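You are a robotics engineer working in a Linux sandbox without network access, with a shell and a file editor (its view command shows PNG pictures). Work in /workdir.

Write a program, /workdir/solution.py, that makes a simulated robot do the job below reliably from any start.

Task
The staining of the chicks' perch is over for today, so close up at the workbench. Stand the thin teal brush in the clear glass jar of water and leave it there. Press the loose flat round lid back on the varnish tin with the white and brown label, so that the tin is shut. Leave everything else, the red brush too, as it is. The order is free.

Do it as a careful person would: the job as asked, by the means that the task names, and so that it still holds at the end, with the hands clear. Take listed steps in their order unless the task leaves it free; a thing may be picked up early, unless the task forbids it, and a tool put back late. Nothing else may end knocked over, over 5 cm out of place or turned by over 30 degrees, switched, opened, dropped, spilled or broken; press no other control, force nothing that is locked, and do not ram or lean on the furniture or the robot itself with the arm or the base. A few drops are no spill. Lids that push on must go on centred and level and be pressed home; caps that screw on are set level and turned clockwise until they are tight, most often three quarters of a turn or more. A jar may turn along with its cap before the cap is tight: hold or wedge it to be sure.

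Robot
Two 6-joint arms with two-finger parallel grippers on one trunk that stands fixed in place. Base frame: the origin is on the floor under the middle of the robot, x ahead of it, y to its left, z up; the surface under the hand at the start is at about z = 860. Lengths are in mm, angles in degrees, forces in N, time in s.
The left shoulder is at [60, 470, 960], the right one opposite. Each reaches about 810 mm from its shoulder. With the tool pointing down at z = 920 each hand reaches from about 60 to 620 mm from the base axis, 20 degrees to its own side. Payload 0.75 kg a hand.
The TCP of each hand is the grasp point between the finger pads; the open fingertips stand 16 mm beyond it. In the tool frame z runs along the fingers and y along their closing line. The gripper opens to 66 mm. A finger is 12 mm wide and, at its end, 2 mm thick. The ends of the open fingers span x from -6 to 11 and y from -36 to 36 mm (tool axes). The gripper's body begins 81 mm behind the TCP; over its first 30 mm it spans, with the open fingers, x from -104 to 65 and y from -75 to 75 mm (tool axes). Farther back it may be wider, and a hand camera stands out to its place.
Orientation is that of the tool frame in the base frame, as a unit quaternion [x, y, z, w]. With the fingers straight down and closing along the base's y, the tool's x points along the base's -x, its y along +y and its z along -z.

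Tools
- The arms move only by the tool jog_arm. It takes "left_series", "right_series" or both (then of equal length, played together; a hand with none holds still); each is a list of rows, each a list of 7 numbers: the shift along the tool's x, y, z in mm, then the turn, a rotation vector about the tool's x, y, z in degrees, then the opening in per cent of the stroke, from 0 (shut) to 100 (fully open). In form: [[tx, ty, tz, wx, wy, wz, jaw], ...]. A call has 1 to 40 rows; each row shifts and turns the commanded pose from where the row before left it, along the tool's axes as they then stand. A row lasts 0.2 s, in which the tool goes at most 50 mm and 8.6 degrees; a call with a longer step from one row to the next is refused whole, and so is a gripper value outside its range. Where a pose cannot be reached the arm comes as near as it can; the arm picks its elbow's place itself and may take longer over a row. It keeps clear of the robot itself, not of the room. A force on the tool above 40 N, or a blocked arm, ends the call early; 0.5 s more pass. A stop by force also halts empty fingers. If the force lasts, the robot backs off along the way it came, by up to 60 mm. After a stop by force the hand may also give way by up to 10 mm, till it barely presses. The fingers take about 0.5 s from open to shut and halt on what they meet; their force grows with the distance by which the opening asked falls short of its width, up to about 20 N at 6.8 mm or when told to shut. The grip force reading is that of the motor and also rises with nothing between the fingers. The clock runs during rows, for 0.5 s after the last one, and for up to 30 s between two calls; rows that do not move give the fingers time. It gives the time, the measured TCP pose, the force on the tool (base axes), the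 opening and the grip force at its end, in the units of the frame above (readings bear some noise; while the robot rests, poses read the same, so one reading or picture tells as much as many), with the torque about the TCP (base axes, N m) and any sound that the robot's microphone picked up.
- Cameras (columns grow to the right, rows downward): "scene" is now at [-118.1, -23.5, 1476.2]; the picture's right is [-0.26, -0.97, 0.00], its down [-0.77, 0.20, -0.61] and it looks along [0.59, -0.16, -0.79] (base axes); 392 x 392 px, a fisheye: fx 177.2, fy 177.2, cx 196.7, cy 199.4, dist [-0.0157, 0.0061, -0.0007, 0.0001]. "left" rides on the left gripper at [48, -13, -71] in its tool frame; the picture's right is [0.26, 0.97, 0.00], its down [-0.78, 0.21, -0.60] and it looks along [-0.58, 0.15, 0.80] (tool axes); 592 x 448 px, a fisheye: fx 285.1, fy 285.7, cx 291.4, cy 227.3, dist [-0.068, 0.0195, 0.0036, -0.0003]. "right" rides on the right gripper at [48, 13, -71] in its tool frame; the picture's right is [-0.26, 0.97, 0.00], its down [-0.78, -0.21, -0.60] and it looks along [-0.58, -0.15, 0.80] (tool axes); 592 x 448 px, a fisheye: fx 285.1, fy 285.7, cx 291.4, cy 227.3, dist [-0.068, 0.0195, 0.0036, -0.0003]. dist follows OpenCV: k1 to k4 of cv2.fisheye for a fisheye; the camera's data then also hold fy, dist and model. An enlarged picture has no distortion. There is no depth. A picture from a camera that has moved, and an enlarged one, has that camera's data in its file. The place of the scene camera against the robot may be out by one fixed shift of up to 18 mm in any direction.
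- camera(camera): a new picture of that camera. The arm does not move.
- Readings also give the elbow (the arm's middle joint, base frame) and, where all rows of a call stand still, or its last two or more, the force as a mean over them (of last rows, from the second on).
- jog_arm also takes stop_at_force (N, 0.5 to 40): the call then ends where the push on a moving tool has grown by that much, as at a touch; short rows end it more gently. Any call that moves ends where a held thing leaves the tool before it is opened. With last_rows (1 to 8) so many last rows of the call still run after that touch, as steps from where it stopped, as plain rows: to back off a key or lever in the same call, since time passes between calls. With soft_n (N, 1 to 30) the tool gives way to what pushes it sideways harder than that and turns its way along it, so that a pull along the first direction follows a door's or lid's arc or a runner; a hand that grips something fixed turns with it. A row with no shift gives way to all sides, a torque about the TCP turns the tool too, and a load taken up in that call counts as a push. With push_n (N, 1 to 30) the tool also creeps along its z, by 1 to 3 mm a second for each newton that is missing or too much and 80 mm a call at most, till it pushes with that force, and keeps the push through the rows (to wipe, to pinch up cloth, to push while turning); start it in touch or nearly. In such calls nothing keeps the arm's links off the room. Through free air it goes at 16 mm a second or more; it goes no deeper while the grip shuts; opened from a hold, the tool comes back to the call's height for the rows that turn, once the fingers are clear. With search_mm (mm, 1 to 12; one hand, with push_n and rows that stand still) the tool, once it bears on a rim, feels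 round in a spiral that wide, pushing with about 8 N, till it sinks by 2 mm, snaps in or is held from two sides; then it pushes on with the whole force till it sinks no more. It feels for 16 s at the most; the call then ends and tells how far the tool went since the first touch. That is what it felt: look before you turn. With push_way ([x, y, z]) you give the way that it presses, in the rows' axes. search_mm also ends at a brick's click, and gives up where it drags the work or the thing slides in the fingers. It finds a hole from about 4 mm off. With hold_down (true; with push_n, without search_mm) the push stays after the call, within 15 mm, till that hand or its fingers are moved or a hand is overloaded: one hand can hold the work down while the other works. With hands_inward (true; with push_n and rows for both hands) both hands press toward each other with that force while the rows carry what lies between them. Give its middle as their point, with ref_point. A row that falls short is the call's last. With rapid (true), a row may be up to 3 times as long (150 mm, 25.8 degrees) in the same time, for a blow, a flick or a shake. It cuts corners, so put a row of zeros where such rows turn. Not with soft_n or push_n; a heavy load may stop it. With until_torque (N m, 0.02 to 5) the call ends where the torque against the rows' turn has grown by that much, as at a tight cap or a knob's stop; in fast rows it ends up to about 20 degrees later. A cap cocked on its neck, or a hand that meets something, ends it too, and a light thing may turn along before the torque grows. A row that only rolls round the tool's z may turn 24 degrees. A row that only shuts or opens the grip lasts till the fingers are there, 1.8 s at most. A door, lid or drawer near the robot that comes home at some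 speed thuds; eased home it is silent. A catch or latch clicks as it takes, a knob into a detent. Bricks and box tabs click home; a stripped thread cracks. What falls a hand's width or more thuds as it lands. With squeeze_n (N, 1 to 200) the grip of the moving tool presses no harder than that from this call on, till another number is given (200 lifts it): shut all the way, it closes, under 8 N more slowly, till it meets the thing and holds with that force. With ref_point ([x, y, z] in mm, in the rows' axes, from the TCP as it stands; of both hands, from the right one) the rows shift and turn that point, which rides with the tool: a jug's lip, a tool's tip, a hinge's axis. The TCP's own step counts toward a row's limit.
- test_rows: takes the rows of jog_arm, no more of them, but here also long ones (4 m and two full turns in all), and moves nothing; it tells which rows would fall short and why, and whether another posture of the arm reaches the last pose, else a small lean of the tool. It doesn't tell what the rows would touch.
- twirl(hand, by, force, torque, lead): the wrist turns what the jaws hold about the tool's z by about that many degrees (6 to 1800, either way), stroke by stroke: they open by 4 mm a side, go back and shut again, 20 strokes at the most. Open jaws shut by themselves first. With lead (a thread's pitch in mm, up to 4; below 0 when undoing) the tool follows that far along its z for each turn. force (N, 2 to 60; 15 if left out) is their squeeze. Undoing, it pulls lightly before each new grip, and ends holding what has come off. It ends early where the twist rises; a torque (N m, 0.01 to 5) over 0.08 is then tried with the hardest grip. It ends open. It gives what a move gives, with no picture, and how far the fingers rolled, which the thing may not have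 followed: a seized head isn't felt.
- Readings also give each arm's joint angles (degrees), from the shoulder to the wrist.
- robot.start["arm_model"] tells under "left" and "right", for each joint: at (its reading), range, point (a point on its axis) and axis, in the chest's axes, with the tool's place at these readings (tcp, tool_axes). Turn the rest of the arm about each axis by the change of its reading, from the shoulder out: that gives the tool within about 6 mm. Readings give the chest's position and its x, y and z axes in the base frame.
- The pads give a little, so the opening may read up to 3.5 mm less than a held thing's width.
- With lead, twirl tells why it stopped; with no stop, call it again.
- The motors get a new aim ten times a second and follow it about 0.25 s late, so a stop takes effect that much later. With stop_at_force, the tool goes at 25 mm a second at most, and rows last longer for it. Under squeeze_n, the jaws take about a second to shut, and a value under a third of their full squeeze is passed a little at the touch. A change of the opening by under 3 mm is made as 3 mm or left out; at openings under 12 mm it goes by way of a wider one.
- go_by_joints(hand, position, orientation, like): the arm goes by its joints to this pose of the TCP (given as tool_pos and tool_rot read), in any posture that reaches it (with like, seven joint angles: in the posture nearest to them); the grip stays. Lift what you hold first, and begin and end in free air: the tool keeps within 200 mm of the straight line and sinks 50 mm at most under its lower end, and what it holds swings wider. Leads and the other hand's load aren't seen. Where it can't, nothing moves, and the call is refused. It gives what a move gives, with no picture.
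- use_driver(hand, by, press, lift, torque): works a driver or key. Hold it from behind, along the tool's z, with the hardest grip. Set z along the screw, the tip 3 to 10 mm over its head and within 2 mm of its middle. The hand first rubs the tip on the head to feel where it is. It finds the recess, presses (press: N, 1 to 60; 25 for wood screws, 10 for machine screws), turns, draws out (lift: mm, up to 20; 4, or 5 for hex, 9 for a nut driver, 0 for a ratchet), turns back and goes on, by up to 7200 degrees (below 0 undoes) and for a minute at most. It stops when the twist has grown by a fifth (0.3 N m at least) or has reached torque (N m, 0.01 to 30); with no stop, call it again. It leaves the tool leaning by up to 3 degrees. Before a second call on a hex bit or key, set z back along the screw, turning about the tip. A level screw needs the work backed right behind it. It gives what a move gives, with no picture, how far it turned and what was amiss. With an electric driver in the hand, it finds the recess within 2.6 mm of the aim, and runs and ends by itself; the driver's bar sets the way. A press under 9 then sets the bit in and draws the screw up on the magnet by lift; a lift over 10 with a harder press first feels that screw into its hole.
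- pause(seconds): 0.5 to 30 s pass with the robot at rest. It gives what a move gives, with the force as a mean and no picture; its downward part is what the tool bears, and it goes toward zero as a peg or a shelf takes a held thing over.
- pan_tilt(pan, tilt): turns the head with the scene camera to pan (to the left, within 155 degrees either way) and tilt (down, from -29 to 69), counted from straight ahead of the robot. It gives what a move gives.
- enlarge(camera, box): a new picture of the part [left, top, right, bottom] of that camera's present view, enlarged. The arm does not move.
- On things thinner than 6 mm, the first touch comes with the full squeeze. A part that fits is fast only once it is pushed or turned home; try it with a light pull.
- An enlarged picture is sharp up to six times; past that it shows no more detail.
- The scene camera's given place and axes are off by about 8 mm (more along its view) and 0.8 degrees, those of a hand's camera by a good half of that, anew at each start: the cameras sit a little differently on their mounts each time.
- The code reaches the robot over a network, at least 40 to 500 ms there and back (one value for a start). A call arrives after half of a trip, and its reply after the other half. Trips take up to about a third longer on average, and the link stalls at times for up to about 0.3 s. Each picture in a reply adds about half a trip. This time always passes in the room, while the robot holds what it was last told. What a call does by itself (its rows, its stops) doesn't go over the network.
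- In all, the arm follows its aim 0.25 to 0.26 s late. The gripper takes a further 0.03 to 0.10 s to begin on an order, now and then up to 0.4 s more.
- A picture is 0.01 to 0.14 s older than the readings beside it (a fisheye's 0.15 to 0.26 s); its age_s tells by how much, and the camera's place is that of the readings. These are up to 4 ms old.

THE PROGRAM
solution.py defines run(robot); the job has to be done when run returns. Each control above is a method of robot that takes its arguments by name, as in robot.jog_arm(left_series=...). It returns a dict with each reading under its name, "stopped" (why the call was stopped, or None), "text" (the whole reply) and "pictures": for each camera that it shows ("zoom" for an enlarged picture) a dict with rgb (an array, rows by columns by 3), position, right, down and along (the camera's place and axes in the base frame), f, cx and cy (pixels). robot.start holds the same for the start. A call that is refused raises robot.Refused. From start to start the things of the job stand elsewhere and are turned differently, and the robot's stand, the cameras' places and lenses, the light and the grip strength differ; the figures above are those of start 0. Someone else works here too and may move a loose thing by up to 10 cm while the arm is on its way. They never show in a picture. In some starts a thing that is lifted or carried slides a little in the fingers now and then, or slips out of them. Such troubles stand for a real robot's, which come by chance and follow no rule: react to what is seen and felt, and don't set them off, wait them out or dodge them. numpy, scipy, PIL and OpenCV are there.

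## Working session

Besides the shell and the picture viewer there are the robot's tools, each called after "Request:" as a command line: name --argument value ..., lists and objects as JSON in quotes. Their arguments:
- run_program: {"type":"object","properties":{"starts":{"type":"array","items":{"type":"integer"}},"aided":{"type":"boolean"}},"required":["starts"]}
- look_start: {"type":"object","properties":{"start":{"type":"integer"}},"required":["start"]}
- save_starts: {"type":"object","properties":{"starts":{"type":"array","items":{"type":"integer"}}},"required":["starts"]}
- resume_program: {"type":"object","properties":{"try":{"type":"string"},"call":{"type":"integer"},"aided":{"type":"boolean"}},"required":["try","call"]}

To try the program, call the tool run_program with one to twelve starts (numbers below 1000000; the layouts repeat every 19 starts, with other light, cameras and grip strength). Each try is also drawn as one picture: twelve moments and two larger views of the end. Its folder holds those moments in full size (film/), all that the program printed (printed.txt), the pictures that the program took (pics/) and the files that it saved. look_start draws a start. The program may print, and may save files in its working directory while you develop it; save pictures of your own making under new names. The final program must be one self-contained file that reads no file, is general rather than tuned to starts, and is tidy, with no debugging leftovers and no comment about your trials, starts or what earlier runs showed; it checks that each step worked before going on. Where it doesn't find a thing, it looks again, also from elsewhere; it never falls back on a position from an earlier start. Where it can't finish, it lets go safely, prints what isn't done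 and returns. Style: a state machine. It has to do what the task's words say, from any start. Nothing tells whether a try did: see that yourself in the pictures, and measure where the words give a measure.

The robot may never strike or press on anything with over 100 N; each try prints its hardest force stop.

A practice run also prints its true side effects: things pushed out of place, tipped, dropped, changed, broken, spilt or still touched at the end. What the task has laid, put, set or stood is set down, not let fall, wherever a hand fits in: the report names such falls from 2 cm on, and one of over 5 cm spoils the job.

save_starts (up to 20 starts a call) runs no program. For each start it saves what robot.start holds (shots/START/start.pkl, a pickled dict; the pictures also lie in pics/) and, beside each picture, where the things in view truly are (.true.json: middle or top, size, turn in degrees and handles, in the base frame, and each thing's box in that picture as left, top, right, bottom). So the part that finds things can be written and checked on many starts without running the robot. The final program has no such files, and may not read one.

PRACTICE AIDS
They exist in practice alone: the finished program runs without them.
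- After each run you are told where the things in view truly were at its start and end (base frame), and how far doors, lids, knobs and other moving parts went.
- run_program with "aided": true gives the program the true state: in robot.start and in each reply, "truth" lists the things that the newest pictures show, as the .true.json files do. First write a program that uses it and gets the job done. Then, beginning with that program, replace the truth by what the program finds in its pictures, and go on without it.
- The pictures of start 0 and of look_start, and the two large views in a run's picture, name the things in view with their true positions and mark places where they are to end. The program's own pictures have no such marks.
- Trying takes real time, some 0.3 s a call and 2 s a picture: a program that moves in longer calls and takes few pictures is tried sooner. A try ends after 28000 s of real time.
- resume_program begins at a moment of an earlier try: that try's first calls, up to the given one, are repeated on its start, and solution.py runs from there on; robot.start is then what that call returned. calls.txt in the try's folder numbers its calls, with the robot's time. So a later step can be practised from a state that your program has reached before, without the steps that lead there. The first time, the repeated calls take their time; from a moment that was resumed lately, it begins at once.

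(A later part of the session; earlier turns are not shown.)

View /workdir/v/m0.png

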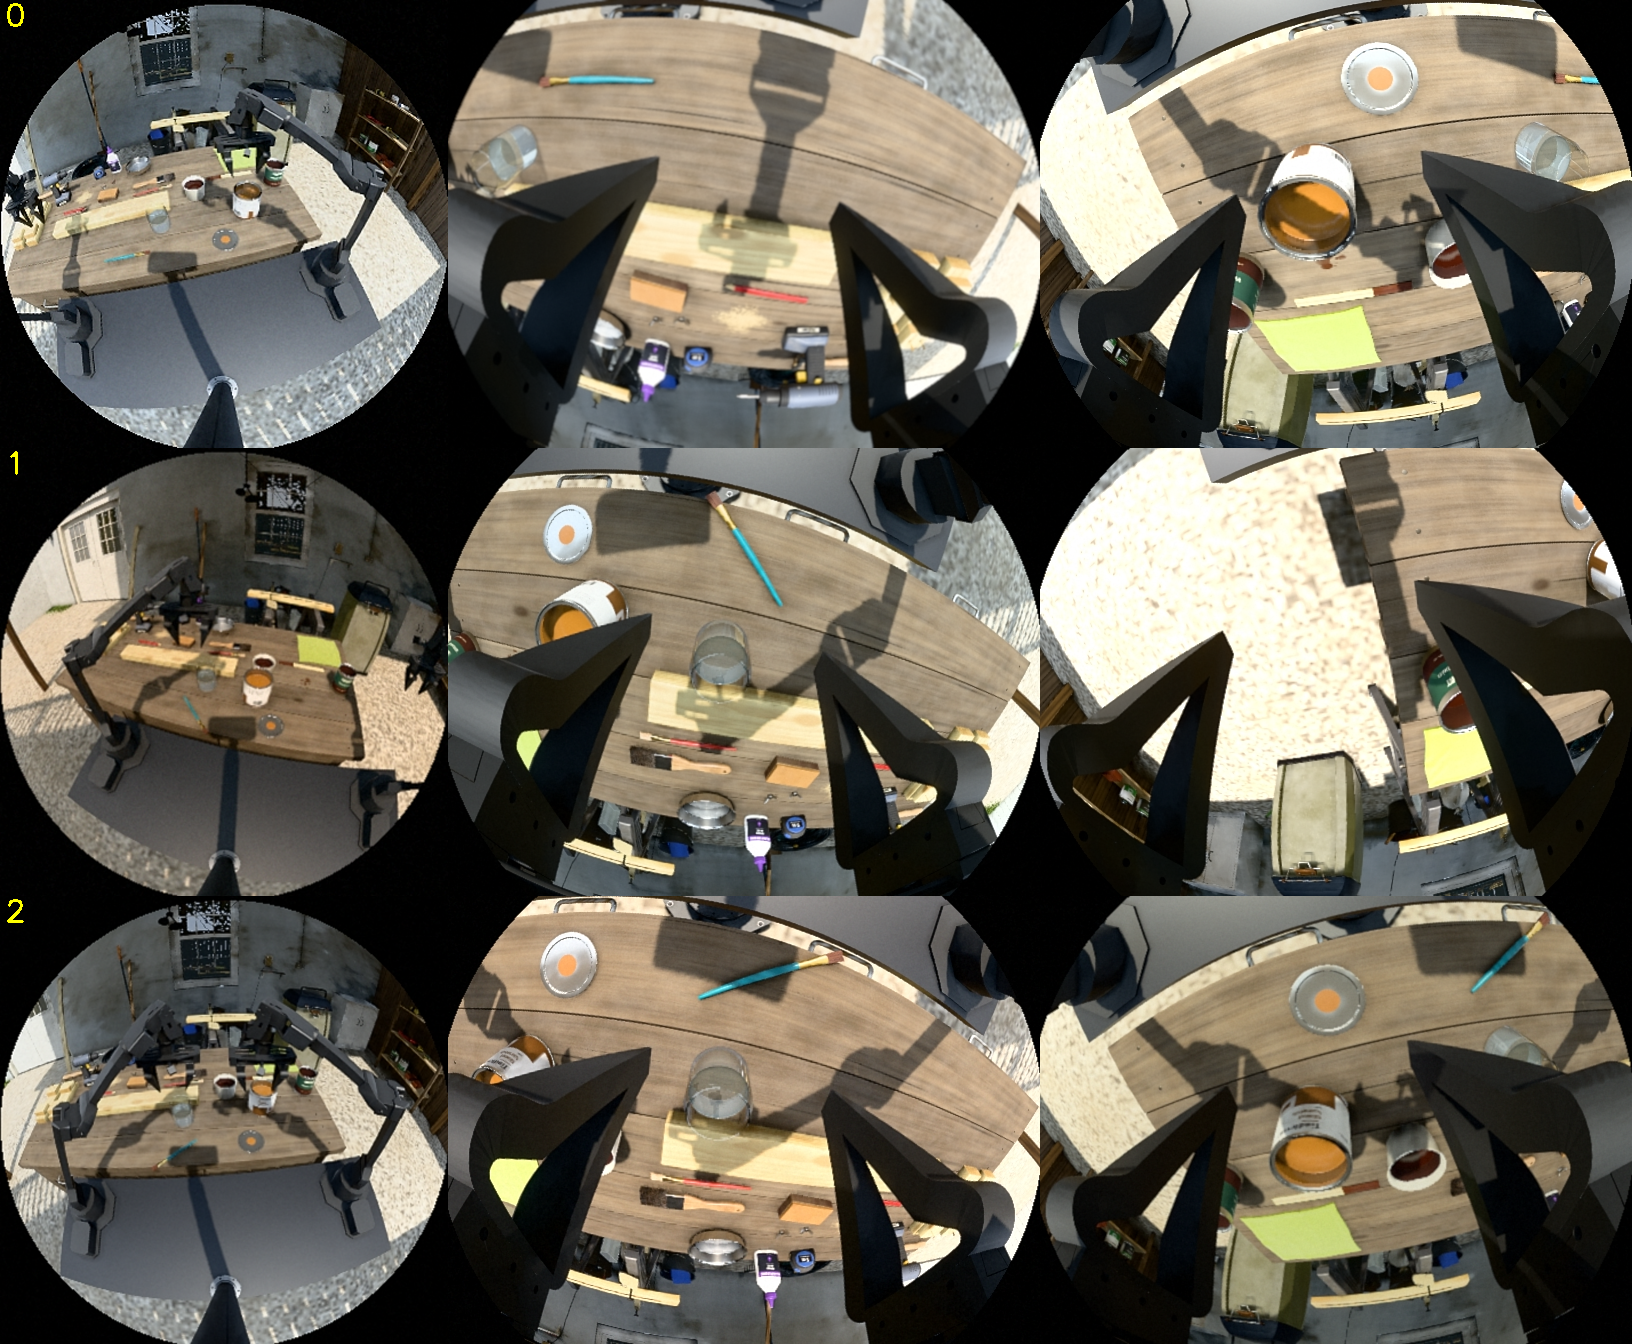

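View /workdir/v/m1.png

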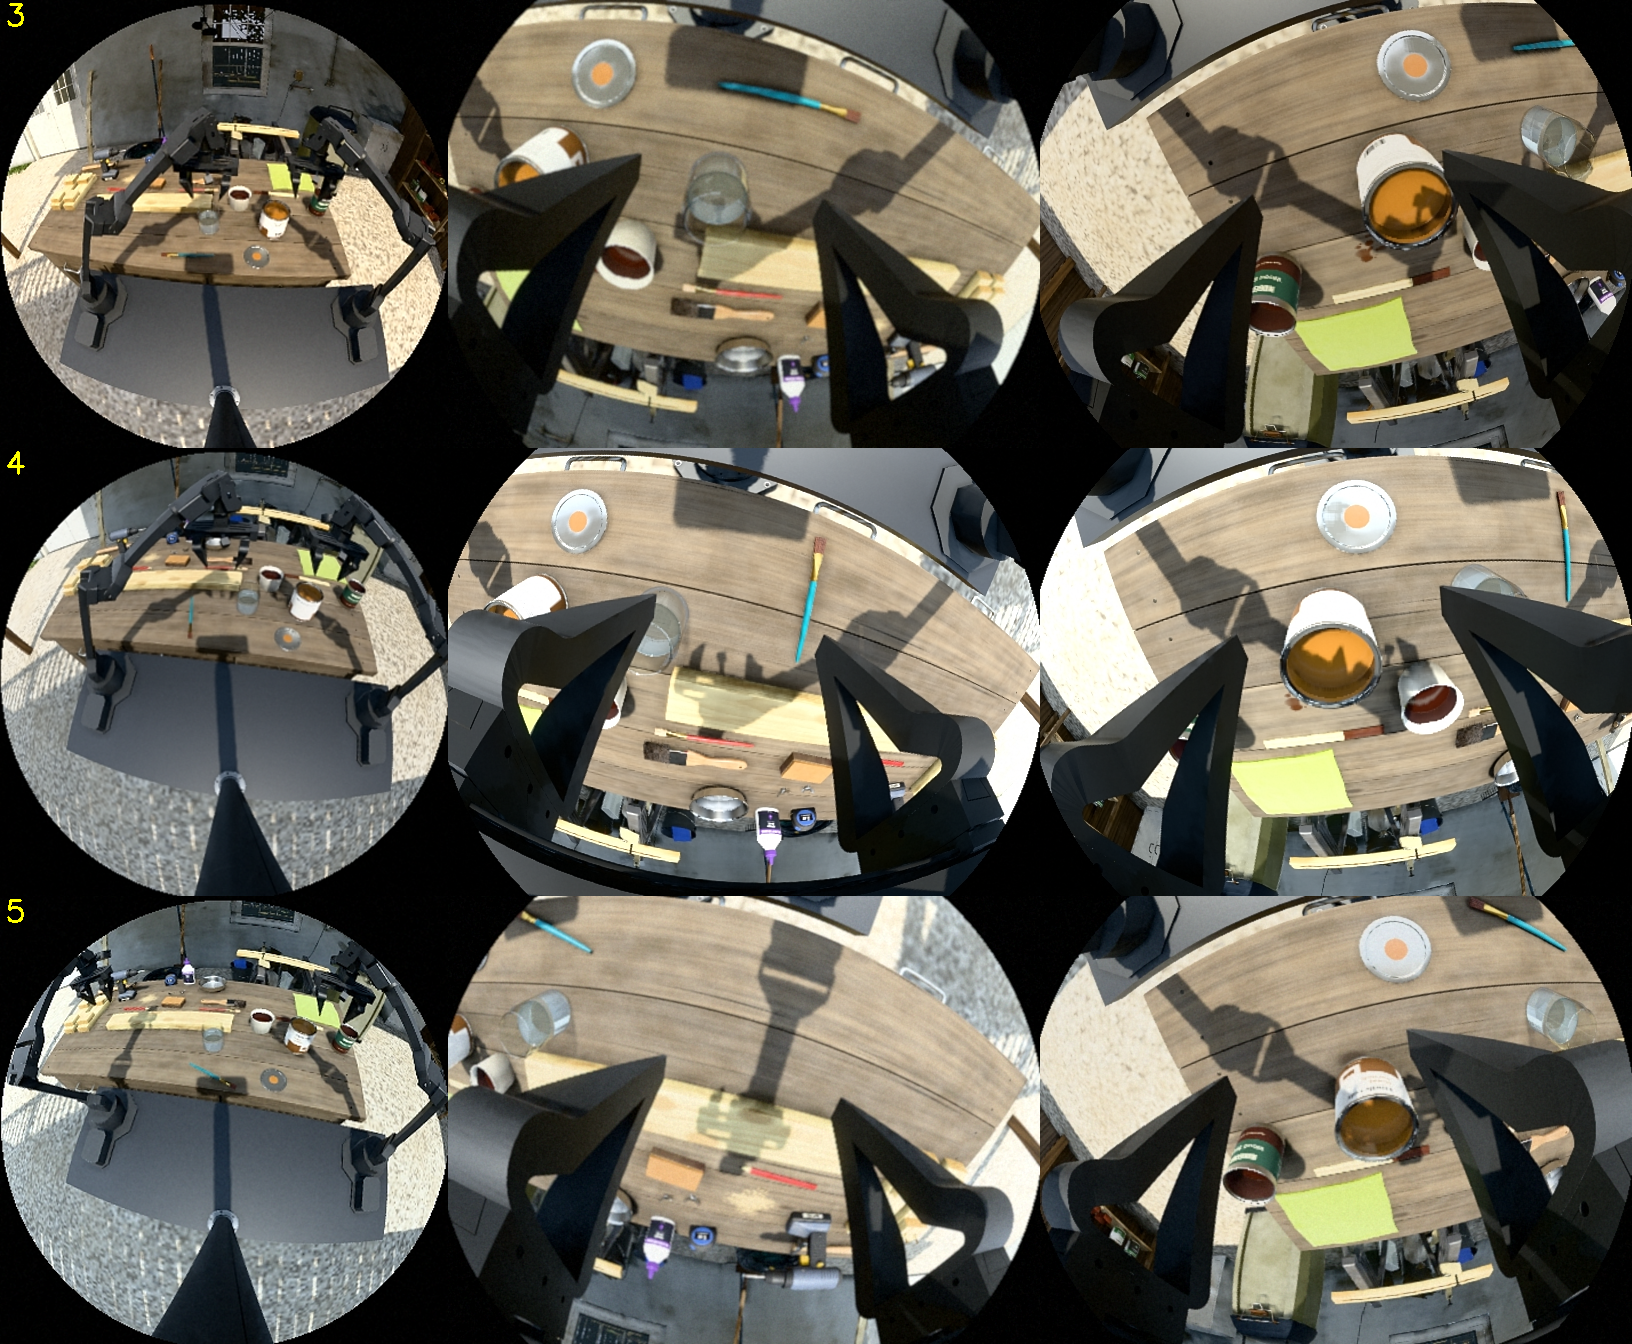

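View /workdir/v/m5.png

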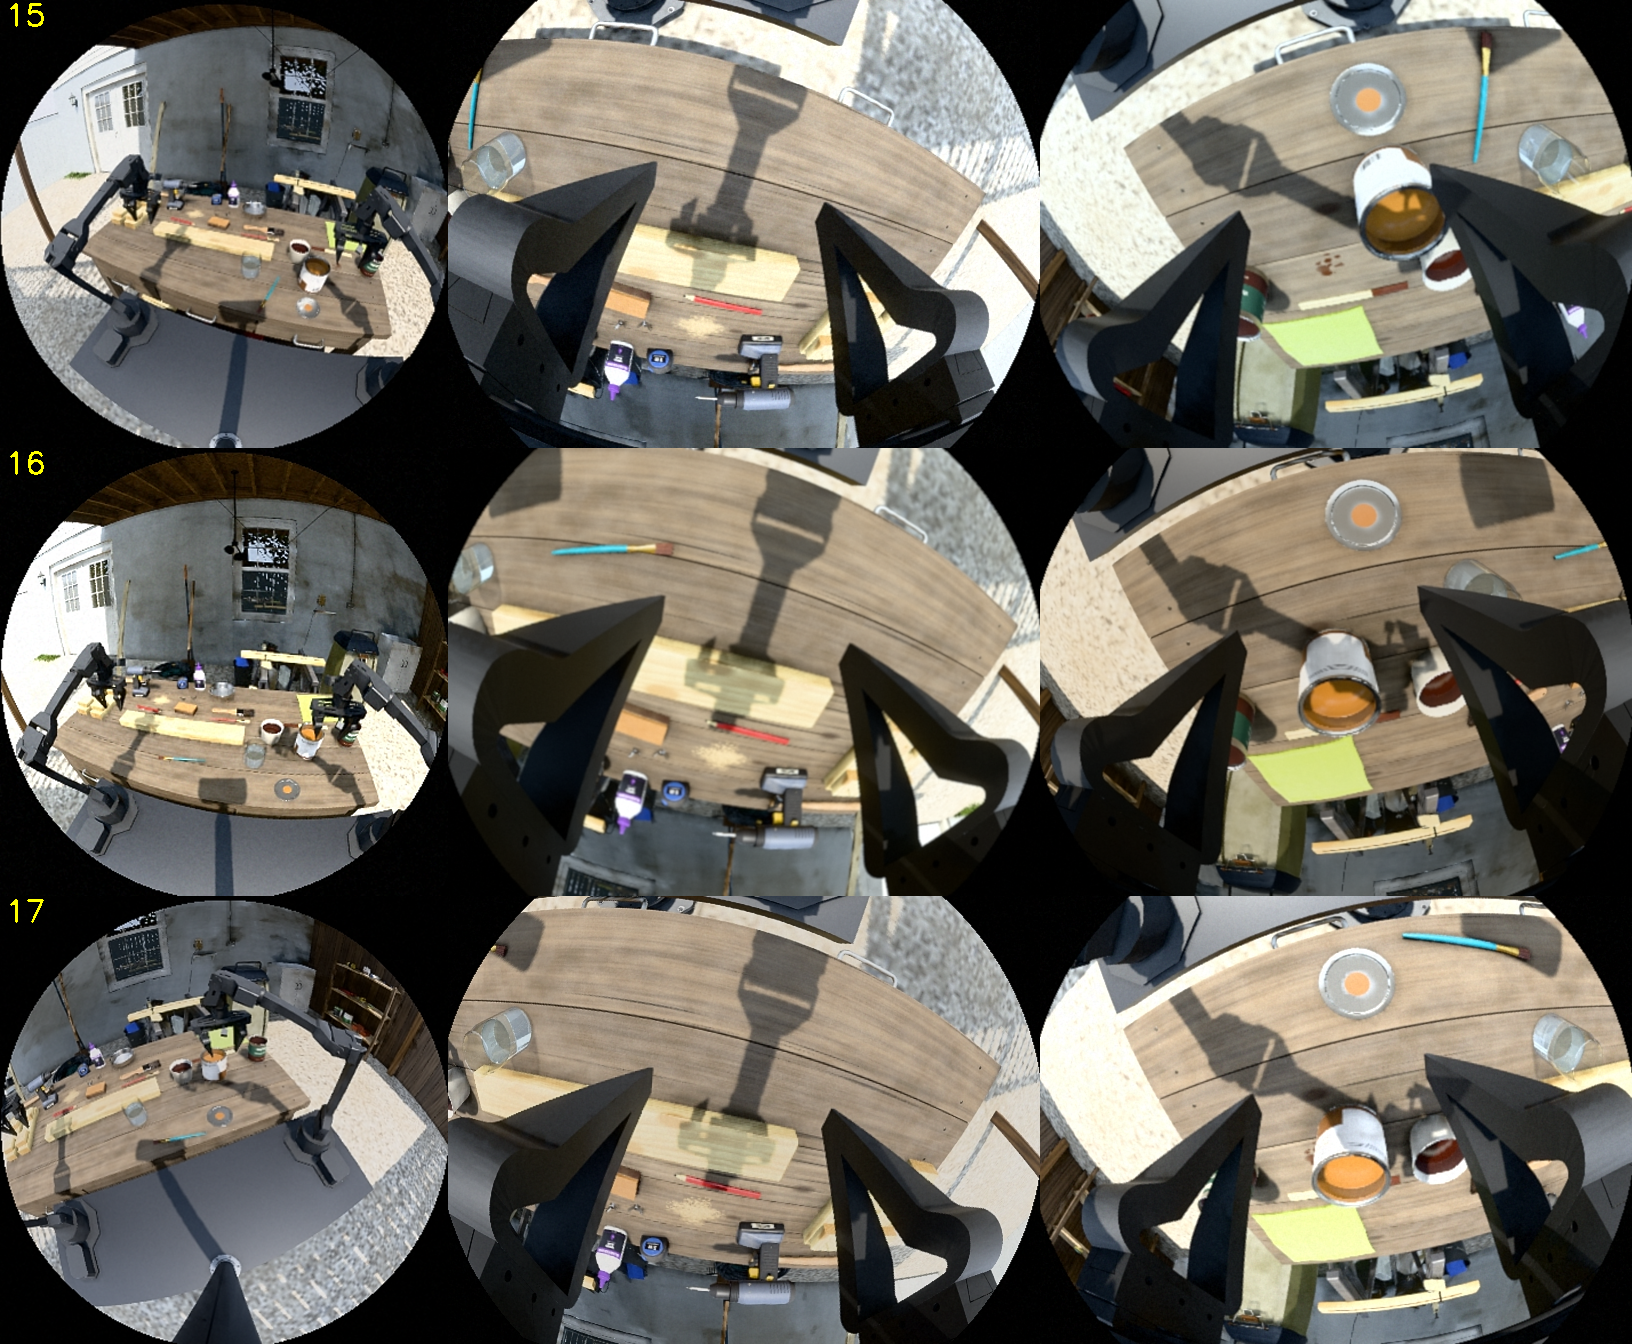

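```bash
cd /workdir; mkdir -p dev; cat > dev/base.py <<'E'
import numpy as np, cv2, pickle, time
from scipy.spatial.transform import Rotation as Rot
np.set_printoptions(precision=1, suppress=True, linewidth=200)
DOWN = np.array([[-1., 0, 0], [0, 1, 0], [0, 0, -1]])
def rot(axis, deg):
    a = np.array(axis, float); return Rot.from_rotvec(a / np.linalg.norm(a) * np.radians(deg)).as_matrix()
def Rz(d): return rot([0, 0, 1], d)
def Ry(d): return rot([0, 1, 0], d)
def Rx(d): return rot([1, 0, 0], d)
class Bot:
    def __init__(s, robot):
        s.r = robot; s.last = robot.start; s.n = 0
        s.cmd = {h: s.pose(h) for h in ('left', 'right')}
        s.jaw = {h: 100. for h in ('left', 'right')}
        s.log = []
    def pose(s, h):
        return np.array(s.last[h + '_tool_pos'], float), Rot.from_quat(s.last[h + '_tool_rot']).as_matrix()
    def rows(s, h, p, R, jaw, n):
        p0, R0 = s.cmd[h]
        w = Rot.from_matrix(R0.T @ R).as_rotvec() / n
        out = []; Rk = R0
        for k in range(n):
            out.append([*map(float, Rk.T @ (p - p0) / n), *map(float, np.degrees(w)), float(jaw)])
            Rk = Rk @ Rot.from_rotvec(w).as_matrix()
        return out
    def need(s, h, p, R, step, turn):
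        p0, R0 = s.cmd[h]
        return int(max(1, np.ceil(np.linalg.norm(p - p0) / step), np.ceil(np.degrees(Rot.from_matrix(R0.T @ R).magnitude()) / turn)))
    def move2(s, goals, step=30, turn=8, still=0, say=True, **kw):
        G = {}
        for h, (p, R, jaw) in goals.items():
            G[h] = (s.cmd[h][0] if p is None else np.array(p, float), s.cmd[h][1] if R is None else R, s.jaw[h] if jaw is None else jaw)
        n = min(40 - still, max(s.need(h, p, R, step, turn) for h, (p, R, j) in G.items()))
        a = {h + '_series': s.rows(h, p, R, j, n) + [[0, 0, 0, 0, 0, 0, float(j)]] * still for h, (p, R, j) in G.items()}
        s.last = s.r.jog_arm(**a, **kw)
        for h, (p, R, j) in G.items():
            s.cmd[h] = (p, R); s.jaw[h] = j
            if say: s.say(h)
        return s.last
    def say(s, h):
        p, R = s.cmd[h]; q, Q = s.pose(h)
        print(h, 't', s.last['clock'], 'cmd', p, 'err', q - p, 'rot', Rot.from_matrix(Q @ R.T).as_rotvec(degrees=True), 'F', s.last[h + '_ft_force'], 'w', s.last[h + '_width'], s.last[h + '_grasp_force'], s.last['stopped'])
    def move(s, h, p=None, R=None, jaw=None, **kw):
        return s.move2({h: (p, R, jaw)}, **kw)
    def pic(s, cam, tag='', box=None):
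        r = s.r.camera(camera=cam) if box is None else s.r.enlarge(camera=cam, box=[int(v) for v in box])
        P = r['pictures'][cam if box is None else 'zoom']
        s.n += 1
        pickle.dump(dict(P=P, last={k: v for k, v in s.last.items() if k != 'pictures'}, truth=r.get('truth')), open(f'p{s.n:02d}_{cam}_{tag}.pkl', 'wb'))
        return P
def project(P, X):
    d = np.atleast_2d(X) - P['position']
    c = np.stack([d @ P['right'], d @ P['down'], d @ P['along']], -1)
    if P.get('model') == 'fisheye':
        r = np.hypot(c[:, 0], c[:, 1]) + 1e-9; t = np.arctan2(r, c[:, 2]); k = P['dist']
        g = t * (1 + k[0] * t**2 + k[1] * t**4 + k[2] * t**6 + k[3] * t**8) / r
    else: g = 1 / c[:, 2]
    return np.stack([P['cx'] + P['f'] * g * c[:, 0], P['cy'] + P.get('fy', P['f']) * g * c[:, 1]], -1)
def boxat(P, X, half):
    u, v = project(P, X)[0]; H, W = P['rgb'].shape[:2]
    u = np.clip(u, half, W - half); v = np.clip(v, half, H - half)
    return [u - half, v - half, u + half, v + half]
def things(r):
    t = r.get('truth')
    if isinstance(t, dict): t = t.get('things', t)
    return {a['name']: a for a in t}
E
cat > dev/e1.py <<'E'
def run(robot):
    b = Bot(robot)
    print(robot.start['truth'])
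    T = things(robot.start)
    lid = np.array(T['lid']['centre']); tin = np.array(T['wood varnish tin']['centre'])
    r = b.move('right', lid + [0, 0, 150], DOWN)
    print(r['text']); print(r.keys(), r['pictures'].keys())
    b.move('right'); b.move('right'); b.move('right')
    P = b.pic('right', 'lid150')
    Z = b.pic('right', 'lid150z', boxat(P, lid, 90)); print({k: v for k, v in Z.items() if k != 'rgb'}, Z['rgb'].shape)
    S = b.pic('scene')
    Z = b.pic('scene', 'z', boxat(S, lid + [0, 0, 100], 50)); print({k: v for k, v in Z.items() if k != 'rgb'}, Z['rgb'].shape)
    b.pic('scene', 'ztin', boxat(S, tin, 30))
    b.pic('scene', 'zlid', boxat(S, lid, 30))
    b.move('right', lid + [-40, 0, 50], DOWN)
    P = b.pic('right', 'lid50')
    b.move('right', lid + [-130, 0, 40], DOWN)
    P = b.pic('right', 'lidlow')
    b.pic('right', 'lidlowz', boxat(P, lid, 90))
    b.move('right', lid + [-40, 0, 200], DOWN)
    b.move('right', tin + [-40, 0, 130], DOWN)
    P = b.pic('right', 'tin')
    b.pic('right', 'tinz', boxat(P, tin + [0, 0, 58], 120))
    b.move('right', jaw=0, still=4)
    P = b.pic('right', 'shut')
    print(robot.test_rows(right_series=[[0, 0, 0, 0, 80, 0, 0], [-600, 0, 0, 0, 0, 0, 0]]))
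E
cat dev/base.py dev/e1.py > solution.py
```

```text
(no output)
```

Request:
run_program --starts '[0]' --aided true

```text
start 0: the program ran to its end; ended at 14 s after 22 calls; force stops 0; side effects: none; picture: runs/003_start0/film.png
truly, at the start (base frame, mm): teal brush middle [302.0, 244.0, 865.0], turned -90.0 degrees; water jar middle [415.0, 93.0, 915.0], turned 65.0 degrees; wood varnish tin middle [408.0, -257.0, 918.0], turned 91.0 degrees; lid middle [290.0, -140.0, 862.0], turned -90.0 degrees; short perch rail middle [535.0, 360.0, 879.0], turned -89.0 degrees; stain cup middle [560.0, -70.0, 896.0], turned -90.0 degrees; open stain tin middle [550.0, -440.0, 918.0], turned -90.0 degrees; right bench drawer middle [416.0, -190.0, 730.0], slid to 0.0 (shut 0.0, open 330.0)
truly, at the end (base frame, mm): teal brush middle [302.0, 244.0, 865.0], turned -90.0 degrees; water jar middle [415.0, 93.0, 915.0], turned 65.0 degrees; wood varnish tin middle [408.0, -257.0, 918.0], turned 91.0 degrees; lid middle [290.0, -140.0, 862.0], turned -90.0 degrees; open stain tin middle [550.0, -440.0, 918.0], turned -90.0 degrees; stain cup middle [560.0, -70.0, 896.0], turned -90.0 degrees; right bench drawer middle [416.0, -190.0, 730.0], slid to 0.0 (shut 0.0, open 330.0); stirring stick middle [655.0, -255.0, 862.0], turned 0.0 degrees; short perch rail middle [535.0, 360.0, 879.0], turned -89.0 degrees
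truly, parts that move: right bench drawer slides from 0 (shut) to 330 (open) mm: 0 at the start, 0 to 0 on the way, 0 at the end
,  -23.5, 1476.2]), 'right': array([-0.3, -1. ,  0. ]), 'down': array([-0.8,  0.2, -0.6]), 'along': array([ 0.6, -0.2, -0.8]), 'f': 650.7, 'cx': 190.4, 'cy': 222.2, 'age_s': 0.233} (392, 392, 3)
right t 6.0 cmd [ 250. -140.  912.] err [2.4 3.6 8.2] rot [ 0.7 -0.5  0. ] F [2.3, 2.8, 6.5] w 66.0 0.1 None
right t 7.4 cmd [ 160. -140.  902.] err [ 2.  -0.2 -4.7] rot [-0.9 -0.1 -0.1] F [5.1, 14.9, -1.3] w 66.0 0.0 None
right t 9.5 cmd [ 250. -140. 1062.] err [-3.2 -0.9  0.8] rot [ 0.2 -0.6 -0.1] F [-8.3, -13.5, -7.9] w 66.0 0.0 None
right t 11.3 cmd [ 368. -257. 1048.] err [-2.6  0.1  0.5] rot [-0.1  0.3 -0.1] F [-11.8, -7.8, -6.3] w 66.0 0.0 None
right t 13.4 cmd [ 368. -257. 1048.] err [-0.3  0.4  1. ] rot [ 0.3  0.2 -0.2] F [-8.4, -5.4, -5.4] w 0.0 15.8 None
{'stopped': None, 'text': 'right hand would fall short: row 1, 2 (row 1: joint 5 at its end (1 is at the shoulder); short by 1.0 mm and 39.0 degrees; no clear posture reaches the last pose from here)', 'right hand would fall short': 'row 1, 2 (row 1: joint 5 at its end (1 is at the shoulder); short by 1.0 mm and 39.0 degrees; no clear posture reaches the last pose from here)', 'truth': [{'name': 'teal brush', 'centre': [302.0, 244.0, 865.0], 'size': [199.0, 14.0, 10.0], 'yaw': -90.0, 'tilt': 0, 'foot_top_z': [860.0, 870.0]}, {'name': 'water jar', 'centre': [415.0, 93.0, 915.0], 'size': [82.0, 81.0, 110.0], 'yaw': 65.0, 'tilt': 0, 'foot_top_z': [860.0, 970.0]}, {'name': 'wood varnish tin', 'centre': [408.0, -257.0, 918.0], 'size': [106.0, 106.0, 117.0], 'yaw': 91.0, 'tilt': 0, 'foot_top_z': [860.0, 977.0]}, {'name': 'lid', 'centre': [290.0, -140.0, 862.0], 'size': [105.0, 105.0, 4.0], 'yaw':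 -90.0, 'tilt': 0, 'foot_top_z': [860.0, 863.0]}, {'name': 'open stain tin', 'centre': [550.0, -440.0, 918.0], 'size': [90.0, 88.0, 116.0], 'yaw': -90.0, 'tilt': 0, 'foot_top_z': [860.0, 976.0]}, {'name': 'stain cup', 'centre': [560.0, -70.0, 896.0], 'size': [98.0, 96.0, 72.0], 'yaw': -90.0, 'tilt': 0, 'foot_top_z': [860.0, 932.0]}, {'name': 'right bench drawer', 'centre': [416.0, -190.0, 730.0], 'handles': [[182.0, -190.0, 751.0]], 'moves': 'slides', 'axis': [-1.0, 0.0, 0.0], 'now': 0.0, 'shut_open': [0.0, 330.0]}, {'name': 'stirring stick', 'centre': [655.0, -255.0, 862.0], 'size': [22.0, 4.0, 230.0], 'yaw': 0.0, 'tilt': 90, 'foot_top_z': [860.0, 864.0]}, {'name': 'short perch rail', 'centre': [535.0, 360.0, 879.0], 'size': [620.0, 89.0, 38.0], 'yaw': -89.0, 'tilt': 0, 'foot_top_z': [860.0, 898.0]}], 'pictures': {}}
```

```bash
cd /workdir; ls runs/003_start0 runs/003_start0/*/; tail -n +2 runs/003_start0/printed.txt | cut -c1-400; cat runs/003_start0/calls.txt | cut -c1-150
```

```text
runs/003_start0:
calls.txt
film
film.png
p01_right_lid150.pkl
p02_right_lid150z.pkl
p03_scene_.pkl
p04_scene_z.pkl
p05_scene_ztin.pkl
p06_scene_zlid.pkl
p07_right_lid50.pkl
p08_right_lidlow.pkl
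p09_right_lidlowz.pkl
p10_right_tin.pkl
p11_right_tinz.pkl
p12_right_shut.pkl
pics
printed.txt
solution.py

runs/003_start0/film/:
00_0s.png
01_0s.png
02_4s.png
03_4s.png
04_4s.png
05_4s.png
06_10s.png
07_10s.png
08_10s.png
09_10s.png
10_14s.png
11_14s.png

runs/003_start0/pics/:
000_left.json
000_left.png
000_right.json
000_right.png
000_scene.json
000_scene.png
005_right.json
005_right.png
006_zoom.json
006_zoom.png
007_scene.json
007_scene.png
008_zoom.json
008_zoom.png
009_zoom.json
009_zoom.png
010_zoom.json
010_zoom.png
012_right.json
012_right.png
014_right.json
014_right.png
015_zoom.json
015_zoom.png
019_right.json
019_right.png
020_zoom.json
020_zoom.png
022_right.json
022_right.png
right t 1.8 cmd [ 290. -140. 1012.] err [1.1 0.9 4. ] rot [ 0.5 -0.3  0.1] F [1.8, 2.8, 7.8] w 66.0 0.1 None
clock: 1.8
left_tool_pos: [300.0, 470.6, 1158.0]
left_tool_rot: [-0.001, 1.0, 0.0, -0.004]
left_ft_force: [-0.7, -1.8, -2.2]
left_ft_torque: [0.09, -0.28, 0.05]
left_width: 66.0
left_grasp_force: 0.0
left_joint angles: [-0.1, -19.3, 0.0, 90.9, 0.0, 108.9, -0.1]
left_elbow: [17.0, 470.1, 1263.0]
right_tool_pos: [291.1, -139.1, 1016.0]
right_tool_rot: [-0.001, 1.0, 0.004, 0.003]
right_ft_force: [1.8, 2.8, 7.8]
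right_ft_torque: [-0.38, 0.16, 0.02]
right_width: 66.0
right_grasp_force: 0.1
right_joint angles: [55.1, 8.6, 0.0, 87.6, 0.0, 83.4, 54.9]
right_elbow: [119.0, -385.1, 1248.0]
right joints allow a turn about the tool's z of: [120.0, -230.0]
chest position: [-0.0, 0.1, 959.9]
chest axes: [[1.0, 0.0, 0.0], [0.0, 1.0, 0.0], [0.0, 0.0, 1.0]]
head pan, tilt: [-14.8, 52.5]
dict_keys(['stopped', 'text', 'clock', 'left_tool_pos', 'left_tool_rot', 'left_ft_force', 'left_ft_torque', 'left_width', 'left_grasp_force', 'left_joint angles', 'left_elbow', 'right_tool_pos', 'right_tool_rot', 'right_ft_force', 'right_ft_torque', 'right_width', 'right_grasp_force', 'right_joint angles', 'right_elbow', "right joints allow a turn about the tool's z of", 'chest position', 'chest a
right t 2.5 cmd [ 290. -140. 1012.] err [0.9 1.2 3. ] rot [ 0.5 -0.3  0.1] F [2.3, 2.3, 7.1] w 66.0 0.1 None
right t 3.3 cmd [ 290. -140. 1012.] err [0.8 1.2 2.8] rot [ 0.5 -0.3  0.1] F [1.7, 2.6, 7.5] w 66.0 0.2 None
right t 4.1 cmd [ 290. -140. 1012.] err [0.7 1.1 2.5] rot [ 0.3 -0.2  0.1] F [2.2, 0.7, 6.4] w 66.0 0.1 None
{'position': array([ 243.2, -126.3, 1085.4]), 'right': array([0.3, 1. , 0. ]), 'down': array([ 0.8, -0.2,  0.6]), 'along': array([ 0.6, -0.1, -0.8]), 'f': 650.5, 'cx': 307.8, 'cy': 663.5, 'age_s': 0.166} (592, 592, 3)
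{'position': array([-118.1,  -23.5, 1476.2]), 'right': array([-0.3, -1. ,  0. ]), 'down': array([-0.8,  0.2, -0.6]), 'along': array([ 0.6, -0.2, -0.8]), 'f': 650.7, 'cx': 190.4, 'cy': 222.2, 'age_s': 0.233} (392, 392, 3)
right t 6.0 cmd [ 250. -140.  912.] err [2.4 3.6 8.2] rot [ 0.7 -0.5  0. ] F [2.3, 2.8, 6.5] w 66.0 0.1 None
right t 7.4 cmd [ 160. -140.  902.] err [ 2.  -0.2 -4.7] rot [-0.9 -0.1 -0.1] F [5.1, 14.9, -1.3] w 66.0 0.0 None
right t 9.5 cmd [ 250. -140. 1062.] err [-3.2 -0.9  0.8] rot [ 0.2 -0.6 -0.1] F [-8.3, -13.5, -7.9] w 66.0 0.0 None
right t 11.3 cmd [ 368. -257. 1048.] err [-2.6  0.1  0.5] rot [-0.1  0.3 -0.1] F [-11.8, -7.8, -6.3] w 66.0 0.0 None
right t 13.4 cmd [ 368. -257. 1048.] err [-0.3  0.4  1. ] rot [ 0.3  0.2 -0.2] F [-8.4, -5.4, -5.4] w 0.0 15.8 None
{'stopped': None, 'text': 'right hand would fall short: row 1, 2 (row 1: joint 5 at its end (1 is at the shoulder); short by 1.0 mm and 39.0 degrees; no clear posture reaches the last pose from here)', 'right hand would fall short': 'row 1, 2 (row 1: joint 5 at its end (1 is at the shoulder); short by 1.0 mm and 39.0 degrees; no clear posture reaches the last pose from here)', 'truth': [{'name': '
1 1.8 s jog_arm
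2 2.5 s jog_arm
3 3.3 s jog_arm
4 4.1 s jog_arm
5 4.1 s camera
6 4.2 s enlarge
7 4.3 s camera
8 4.4 s enlarge
9 4.5 s enlarge
10 4.6 s enlarge
11 6.0 s jog_arm
12 6.0 s camera
13 7.4 s jog_arm
14 7.5 s camera
15 7.5 s enlarge
16 9.5 s jog_arm
17 11.3 s jog_arm
18 11.4 s camera
19 11.4 s enlarge
20 13.4 s jog_arm
21 13.5 s camera
22 13.6 s test_rows
```

View /workdir/runs/003_start0/film.png

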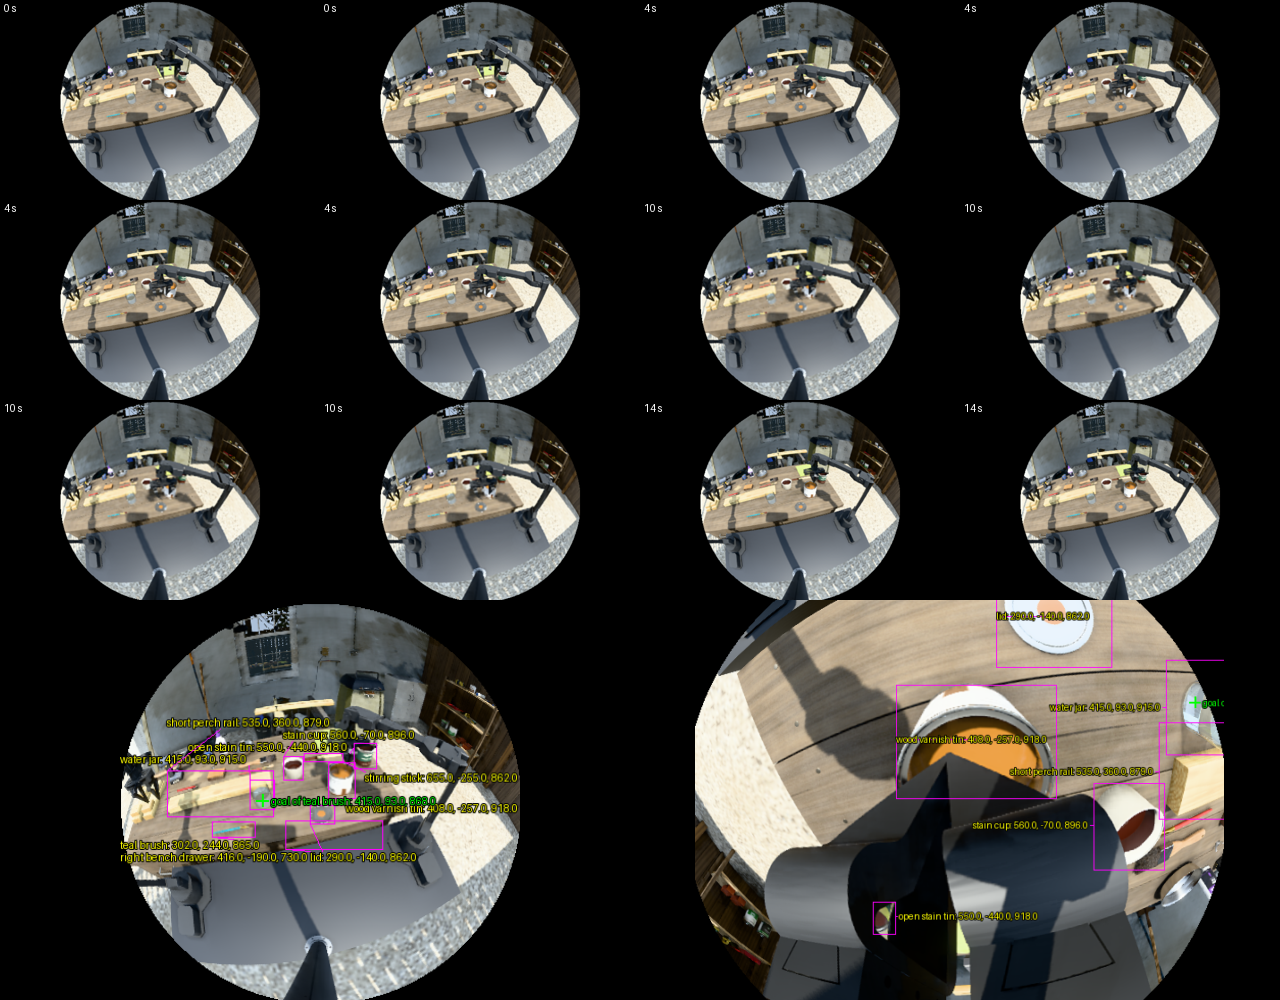

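```bash
cd /workdir; cat > tile.py <<'E'
import sys,cv2,numpy as np,pickle,os
out=sys.argv[1]; cols=int(sys.argv[2]); H=int(sys.argv[3]); ims=[]
for f in sys.argv[4:]:
    im=pickle.load(open(f,'rb'))['P']['rgb'][:,:,::-1] if f.endswith('pkl') else cv2.imread(f)
    s=H/im.shape[0]; im=cv2.resize(im,None,fx=s,fy=s,interpolation=cv2.INTER_AREA if s<1 else cv2.INTER_CUBIC)
    cv2.putText(im,os.path.basename(f)[:-4],(3,14),0,.45,(0,255,255),1); ims.append(im)
W=max(i.shape[1] for i in ims); R=-(-len(ims)//cols)
o=np.zeros((R*H,cols*W,3),np.uint8)
for k,i in enumerate(ims): o[k//cols*H:k//cols*H+i.shape[0],k%cols*W:k%cols*W+i.shape[1]]=i[:H]
cv2.imwrite(out,o)
E
cd runs/003_start0; python3 ../../tile.py ../../v/a.png 3 500 p02* p04* p05* p07* p09* p11*
```

```text
(no output)
```

View /workdir/v/a.png

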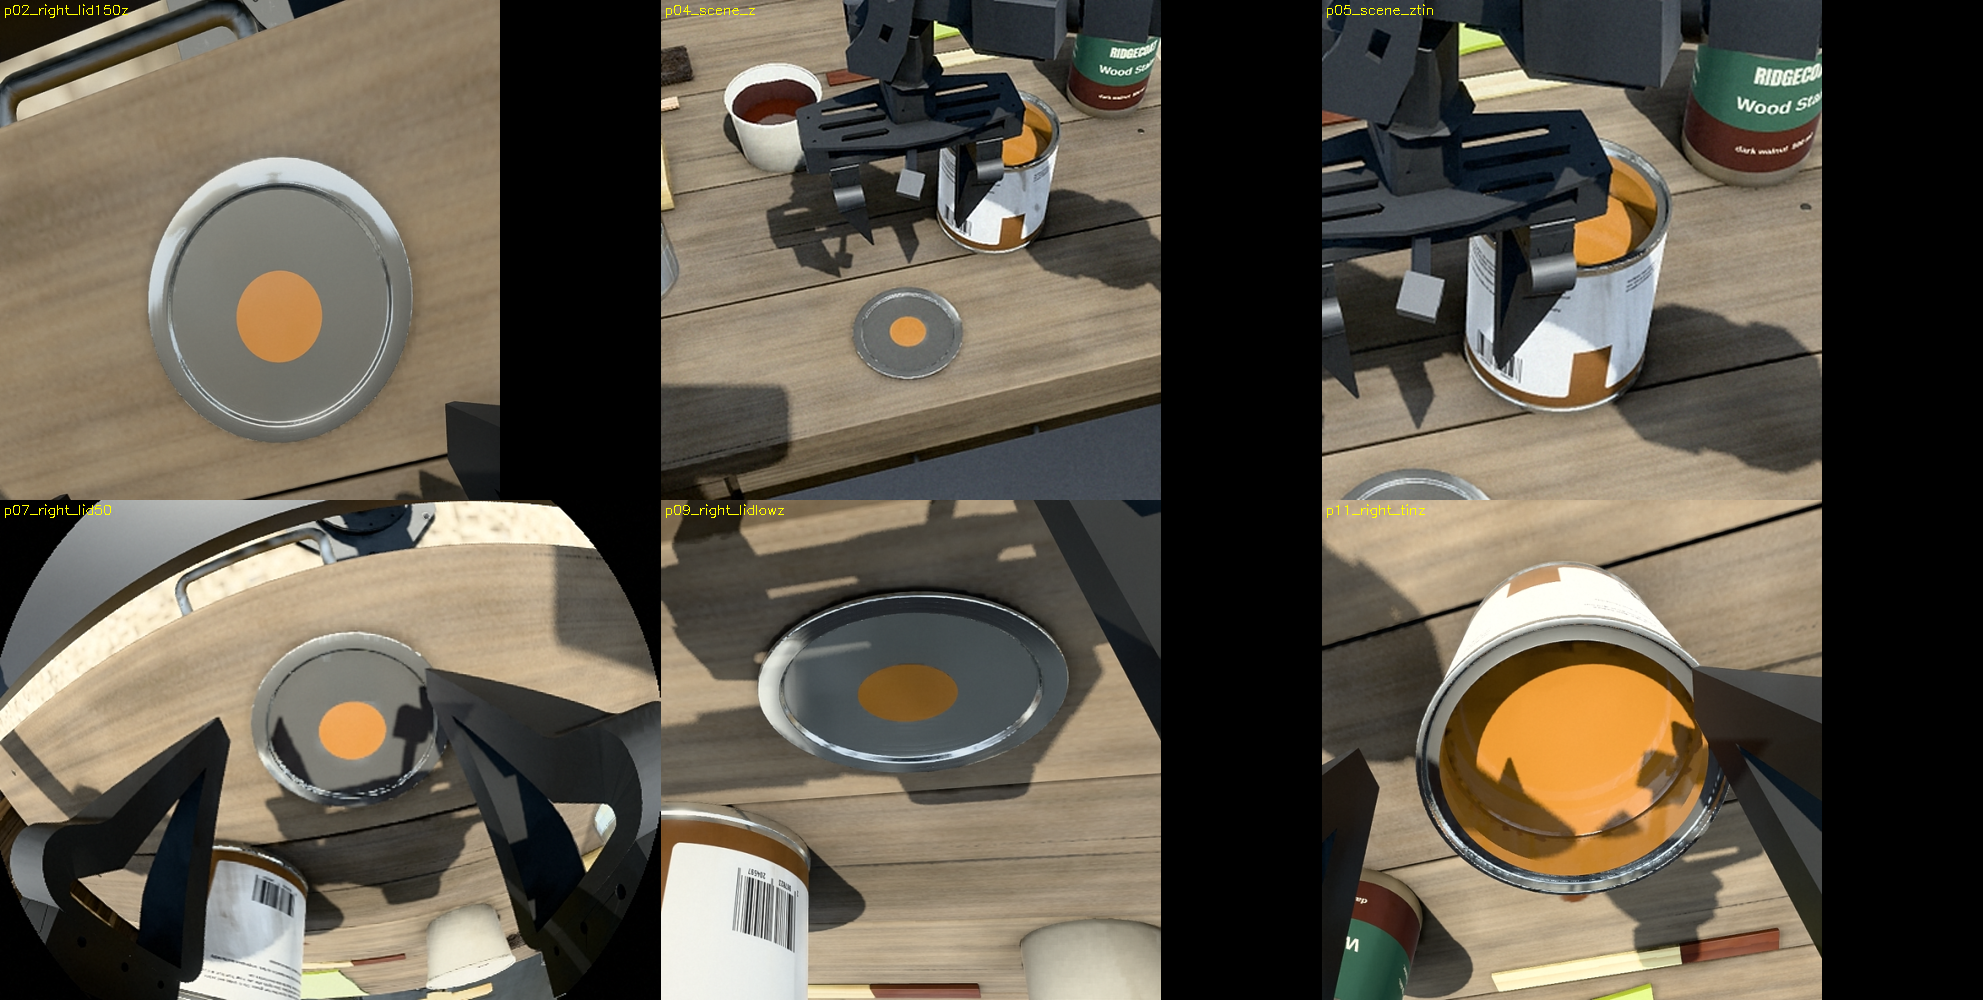

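```bash
cd /workdir; cat > dev/e2.py <<'E'
def tool(az, pitch, roll=0):
    """az: heading of fingers; pitch: 90 = straight down"""
    return Rz(az) @ Ry(pitch - 90) @ DOWN @ Rz(roll)
def run(robot):
    b = Bot(robot)
    T = things(robot.start)
    lid = np.array(T['lid']['centre']); tin = np.array(T['wood varnish tin']['centre'])
    jar = np.array(T['water jar']['centre']); br = np.array(T['teal brush']['centre'])
    S = b.pic('scene')
    b.pic('scene', 'zjar', boxat(S, jar, 30))
    b.pic('scene', 'zbr', boxat(S, br, 30))
    b.move('right', [300, -470, 1160], DOWN)
    b.move('left', br + [0, 0, 120], DOWN)
    P = b.pic('left', 'br'); b.pic('left', 'brz', boxat(P, br, 170))
    b.move('left', br + [0, 0, 250], tool(-65, 70))
    az = -72; d = Rz(az)[:, 0]
    b.move('left', lid - 90 * d + [0, 0, 150], tool(az, 30))
    b.move('left', lid - 90 * d + [0, 0, 45], tool(az, 25))
    P = b.pic('left', 'low'); b.pic('left', 'lowz', boxat(P, lid, 110))
    S = b.pic('scene'); b.pic('scene', 'z', boxat(S, lid - 140 * d + [0, 0, 45], 50))
    b.move('left', lid - 90 * d + [0, 0, 33], tool(az, 25), stop_at_force=15)
    P = b.pic('left', 'low'); b.pic('left', 'lowz', boxat(P, lid, 110))
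    n = Rz(az)[:, 1]
    b.pic('left', 'lowz', boxat(P, lid + 45 * n, 45));b.pic('left', 'lowz', boxat(P, lid - 45 * n, 45))
E
cat dev/base.py dev/e2.py > solution.py
```

```text
(no output)
```

Request:
run_program --starts '[0]' --aided true

```text
start 0: the program ran to its end; ended at 15 s after 19 calls; force stops 0; side effects: none; picture: runs/004_start0/film.png
truly, at the start (base frame, mm): teal brush middle [302.0, 244.0, 865.0], turned -90.0 degrees; water jar middle [415.0, 93.0, 915.0], turned 65.0 degrees; wood varnish tin middle [408.0, -257.0, 918.0], turned 91.0 degrees; lid middle [290.0, -140.0, 862.0], turned -90.0 degrees; short perch rail middle [535.0, 360.0, 879.0], turned -89.0 degrees; stain cup middle [560.0, -70.0, 896.0], turned -90.0 degrees; open stain tin middle [550.0, -440.0, 918.0], turned -90.0 degrees; right bench drawer middle [416.0, -190.0, 730.0], slid to 0.0 (shut 0.0, open 330.0)
truly, at the end (base frame, mm): water jar middle [415.0, 93.0, 915.0], turned 65.0 degrees; wood varnish tin middle [408.0, -257.0, 918.0], turned 91.0 degrees; lid middle [290.0, -140.0, 862.0], turned -90.0 degrees; right bench drawer middle [416.0, -190.0, 730.0], slid to 0.0 (shut 0.0, open 330.0); stain cup middle [560.0, -70.0, 896.0], turned -90.0 degrees; open stain tin middle [550.0, -440.0, 918.0], turned -90.0 degrees; middle bench drawer middle [416.0, 270.0, 730.0], slid to 0.0 (shut 0.0, open 330.0); red brush middle [650.0, 130.0, 865.0], turned -86.0 degrees; stirring stick middle [655.0, -255.0, 862.0], turned 0.0 degrees
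truly, parts that move: right bench drawer slides from 0 (shut) to 330 (open) mm: 0 at the start, 0 to 0 on the way, 0 at the end; middle bench drawer slides from 0 (shut) to 330 (open) mm: 0 at the start, 0 to 0 on the way, 0 at the end
right t 2.8 cmd [ 300. -470. 1160.] err [ 3.4  1.2 -5.4] rot [ 0.5  0.5 -0.1] F [10.8, 0.5, 8.8] w 66.0 0.1 None
left t 5.4 cmd [302. 244. 985.] err [0.2 4.1 0.5] rot [ 0.2 -0.2  0.1] F [-5.8, 6.4, -1.1] w 66.0 0.0 None
left t 8.0 cmd [ 302.  244. 1115.] err [  0.9  -0.2 -11.5] rot [1.6 0.8 0.3] F [1.0, -1.7, -8.5] w 66.0 0.0 None
left t 10.7 cmd [ 262.2  -54.4 1012. ] err [-2.3  4.1 -7.3] rot [ 1.6 -0.6 -0.5] F [-6.3, 12.9, 1.4] w 66.0 0.1 None
left t 13.0 cmd [262.2 -54.4 907. ] err [1.2 1.1 1.9] rot [ 0.5 -0.4 -0. ] F [-0.2, -4.7, 6.6] w 66.0 0.1 None
left t 14.4 cmd [262.2 -54.4 895. ] err [1.6 0.8 1.8] rot [ 0.5 -0.7 -0.3] F [2.3, -3.8, 6.9] w 66.0 0.0 None
```

```bash
cd /workdir/runs/004_start0; ls *.pkl; python3 ../../tile.py ../../v/a.png 3 520 p02* p05* p09* p11* p12* p13*
```

```text
p01_scene_.pkl
p02_scene_zjar.pkl
p03_scene_zbr.pkl
p04_left_br.pkl
p05_left_brz.pkl
p06_left_low.pkl
p07_left_lowz.pkl
p08_scene_.pkl
p09_scene_z.pkl
p10_left_low.pkl
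p11_left_lowz.pkl
p12_left_lowz.pkl
p13_left_lowz.pkl
```

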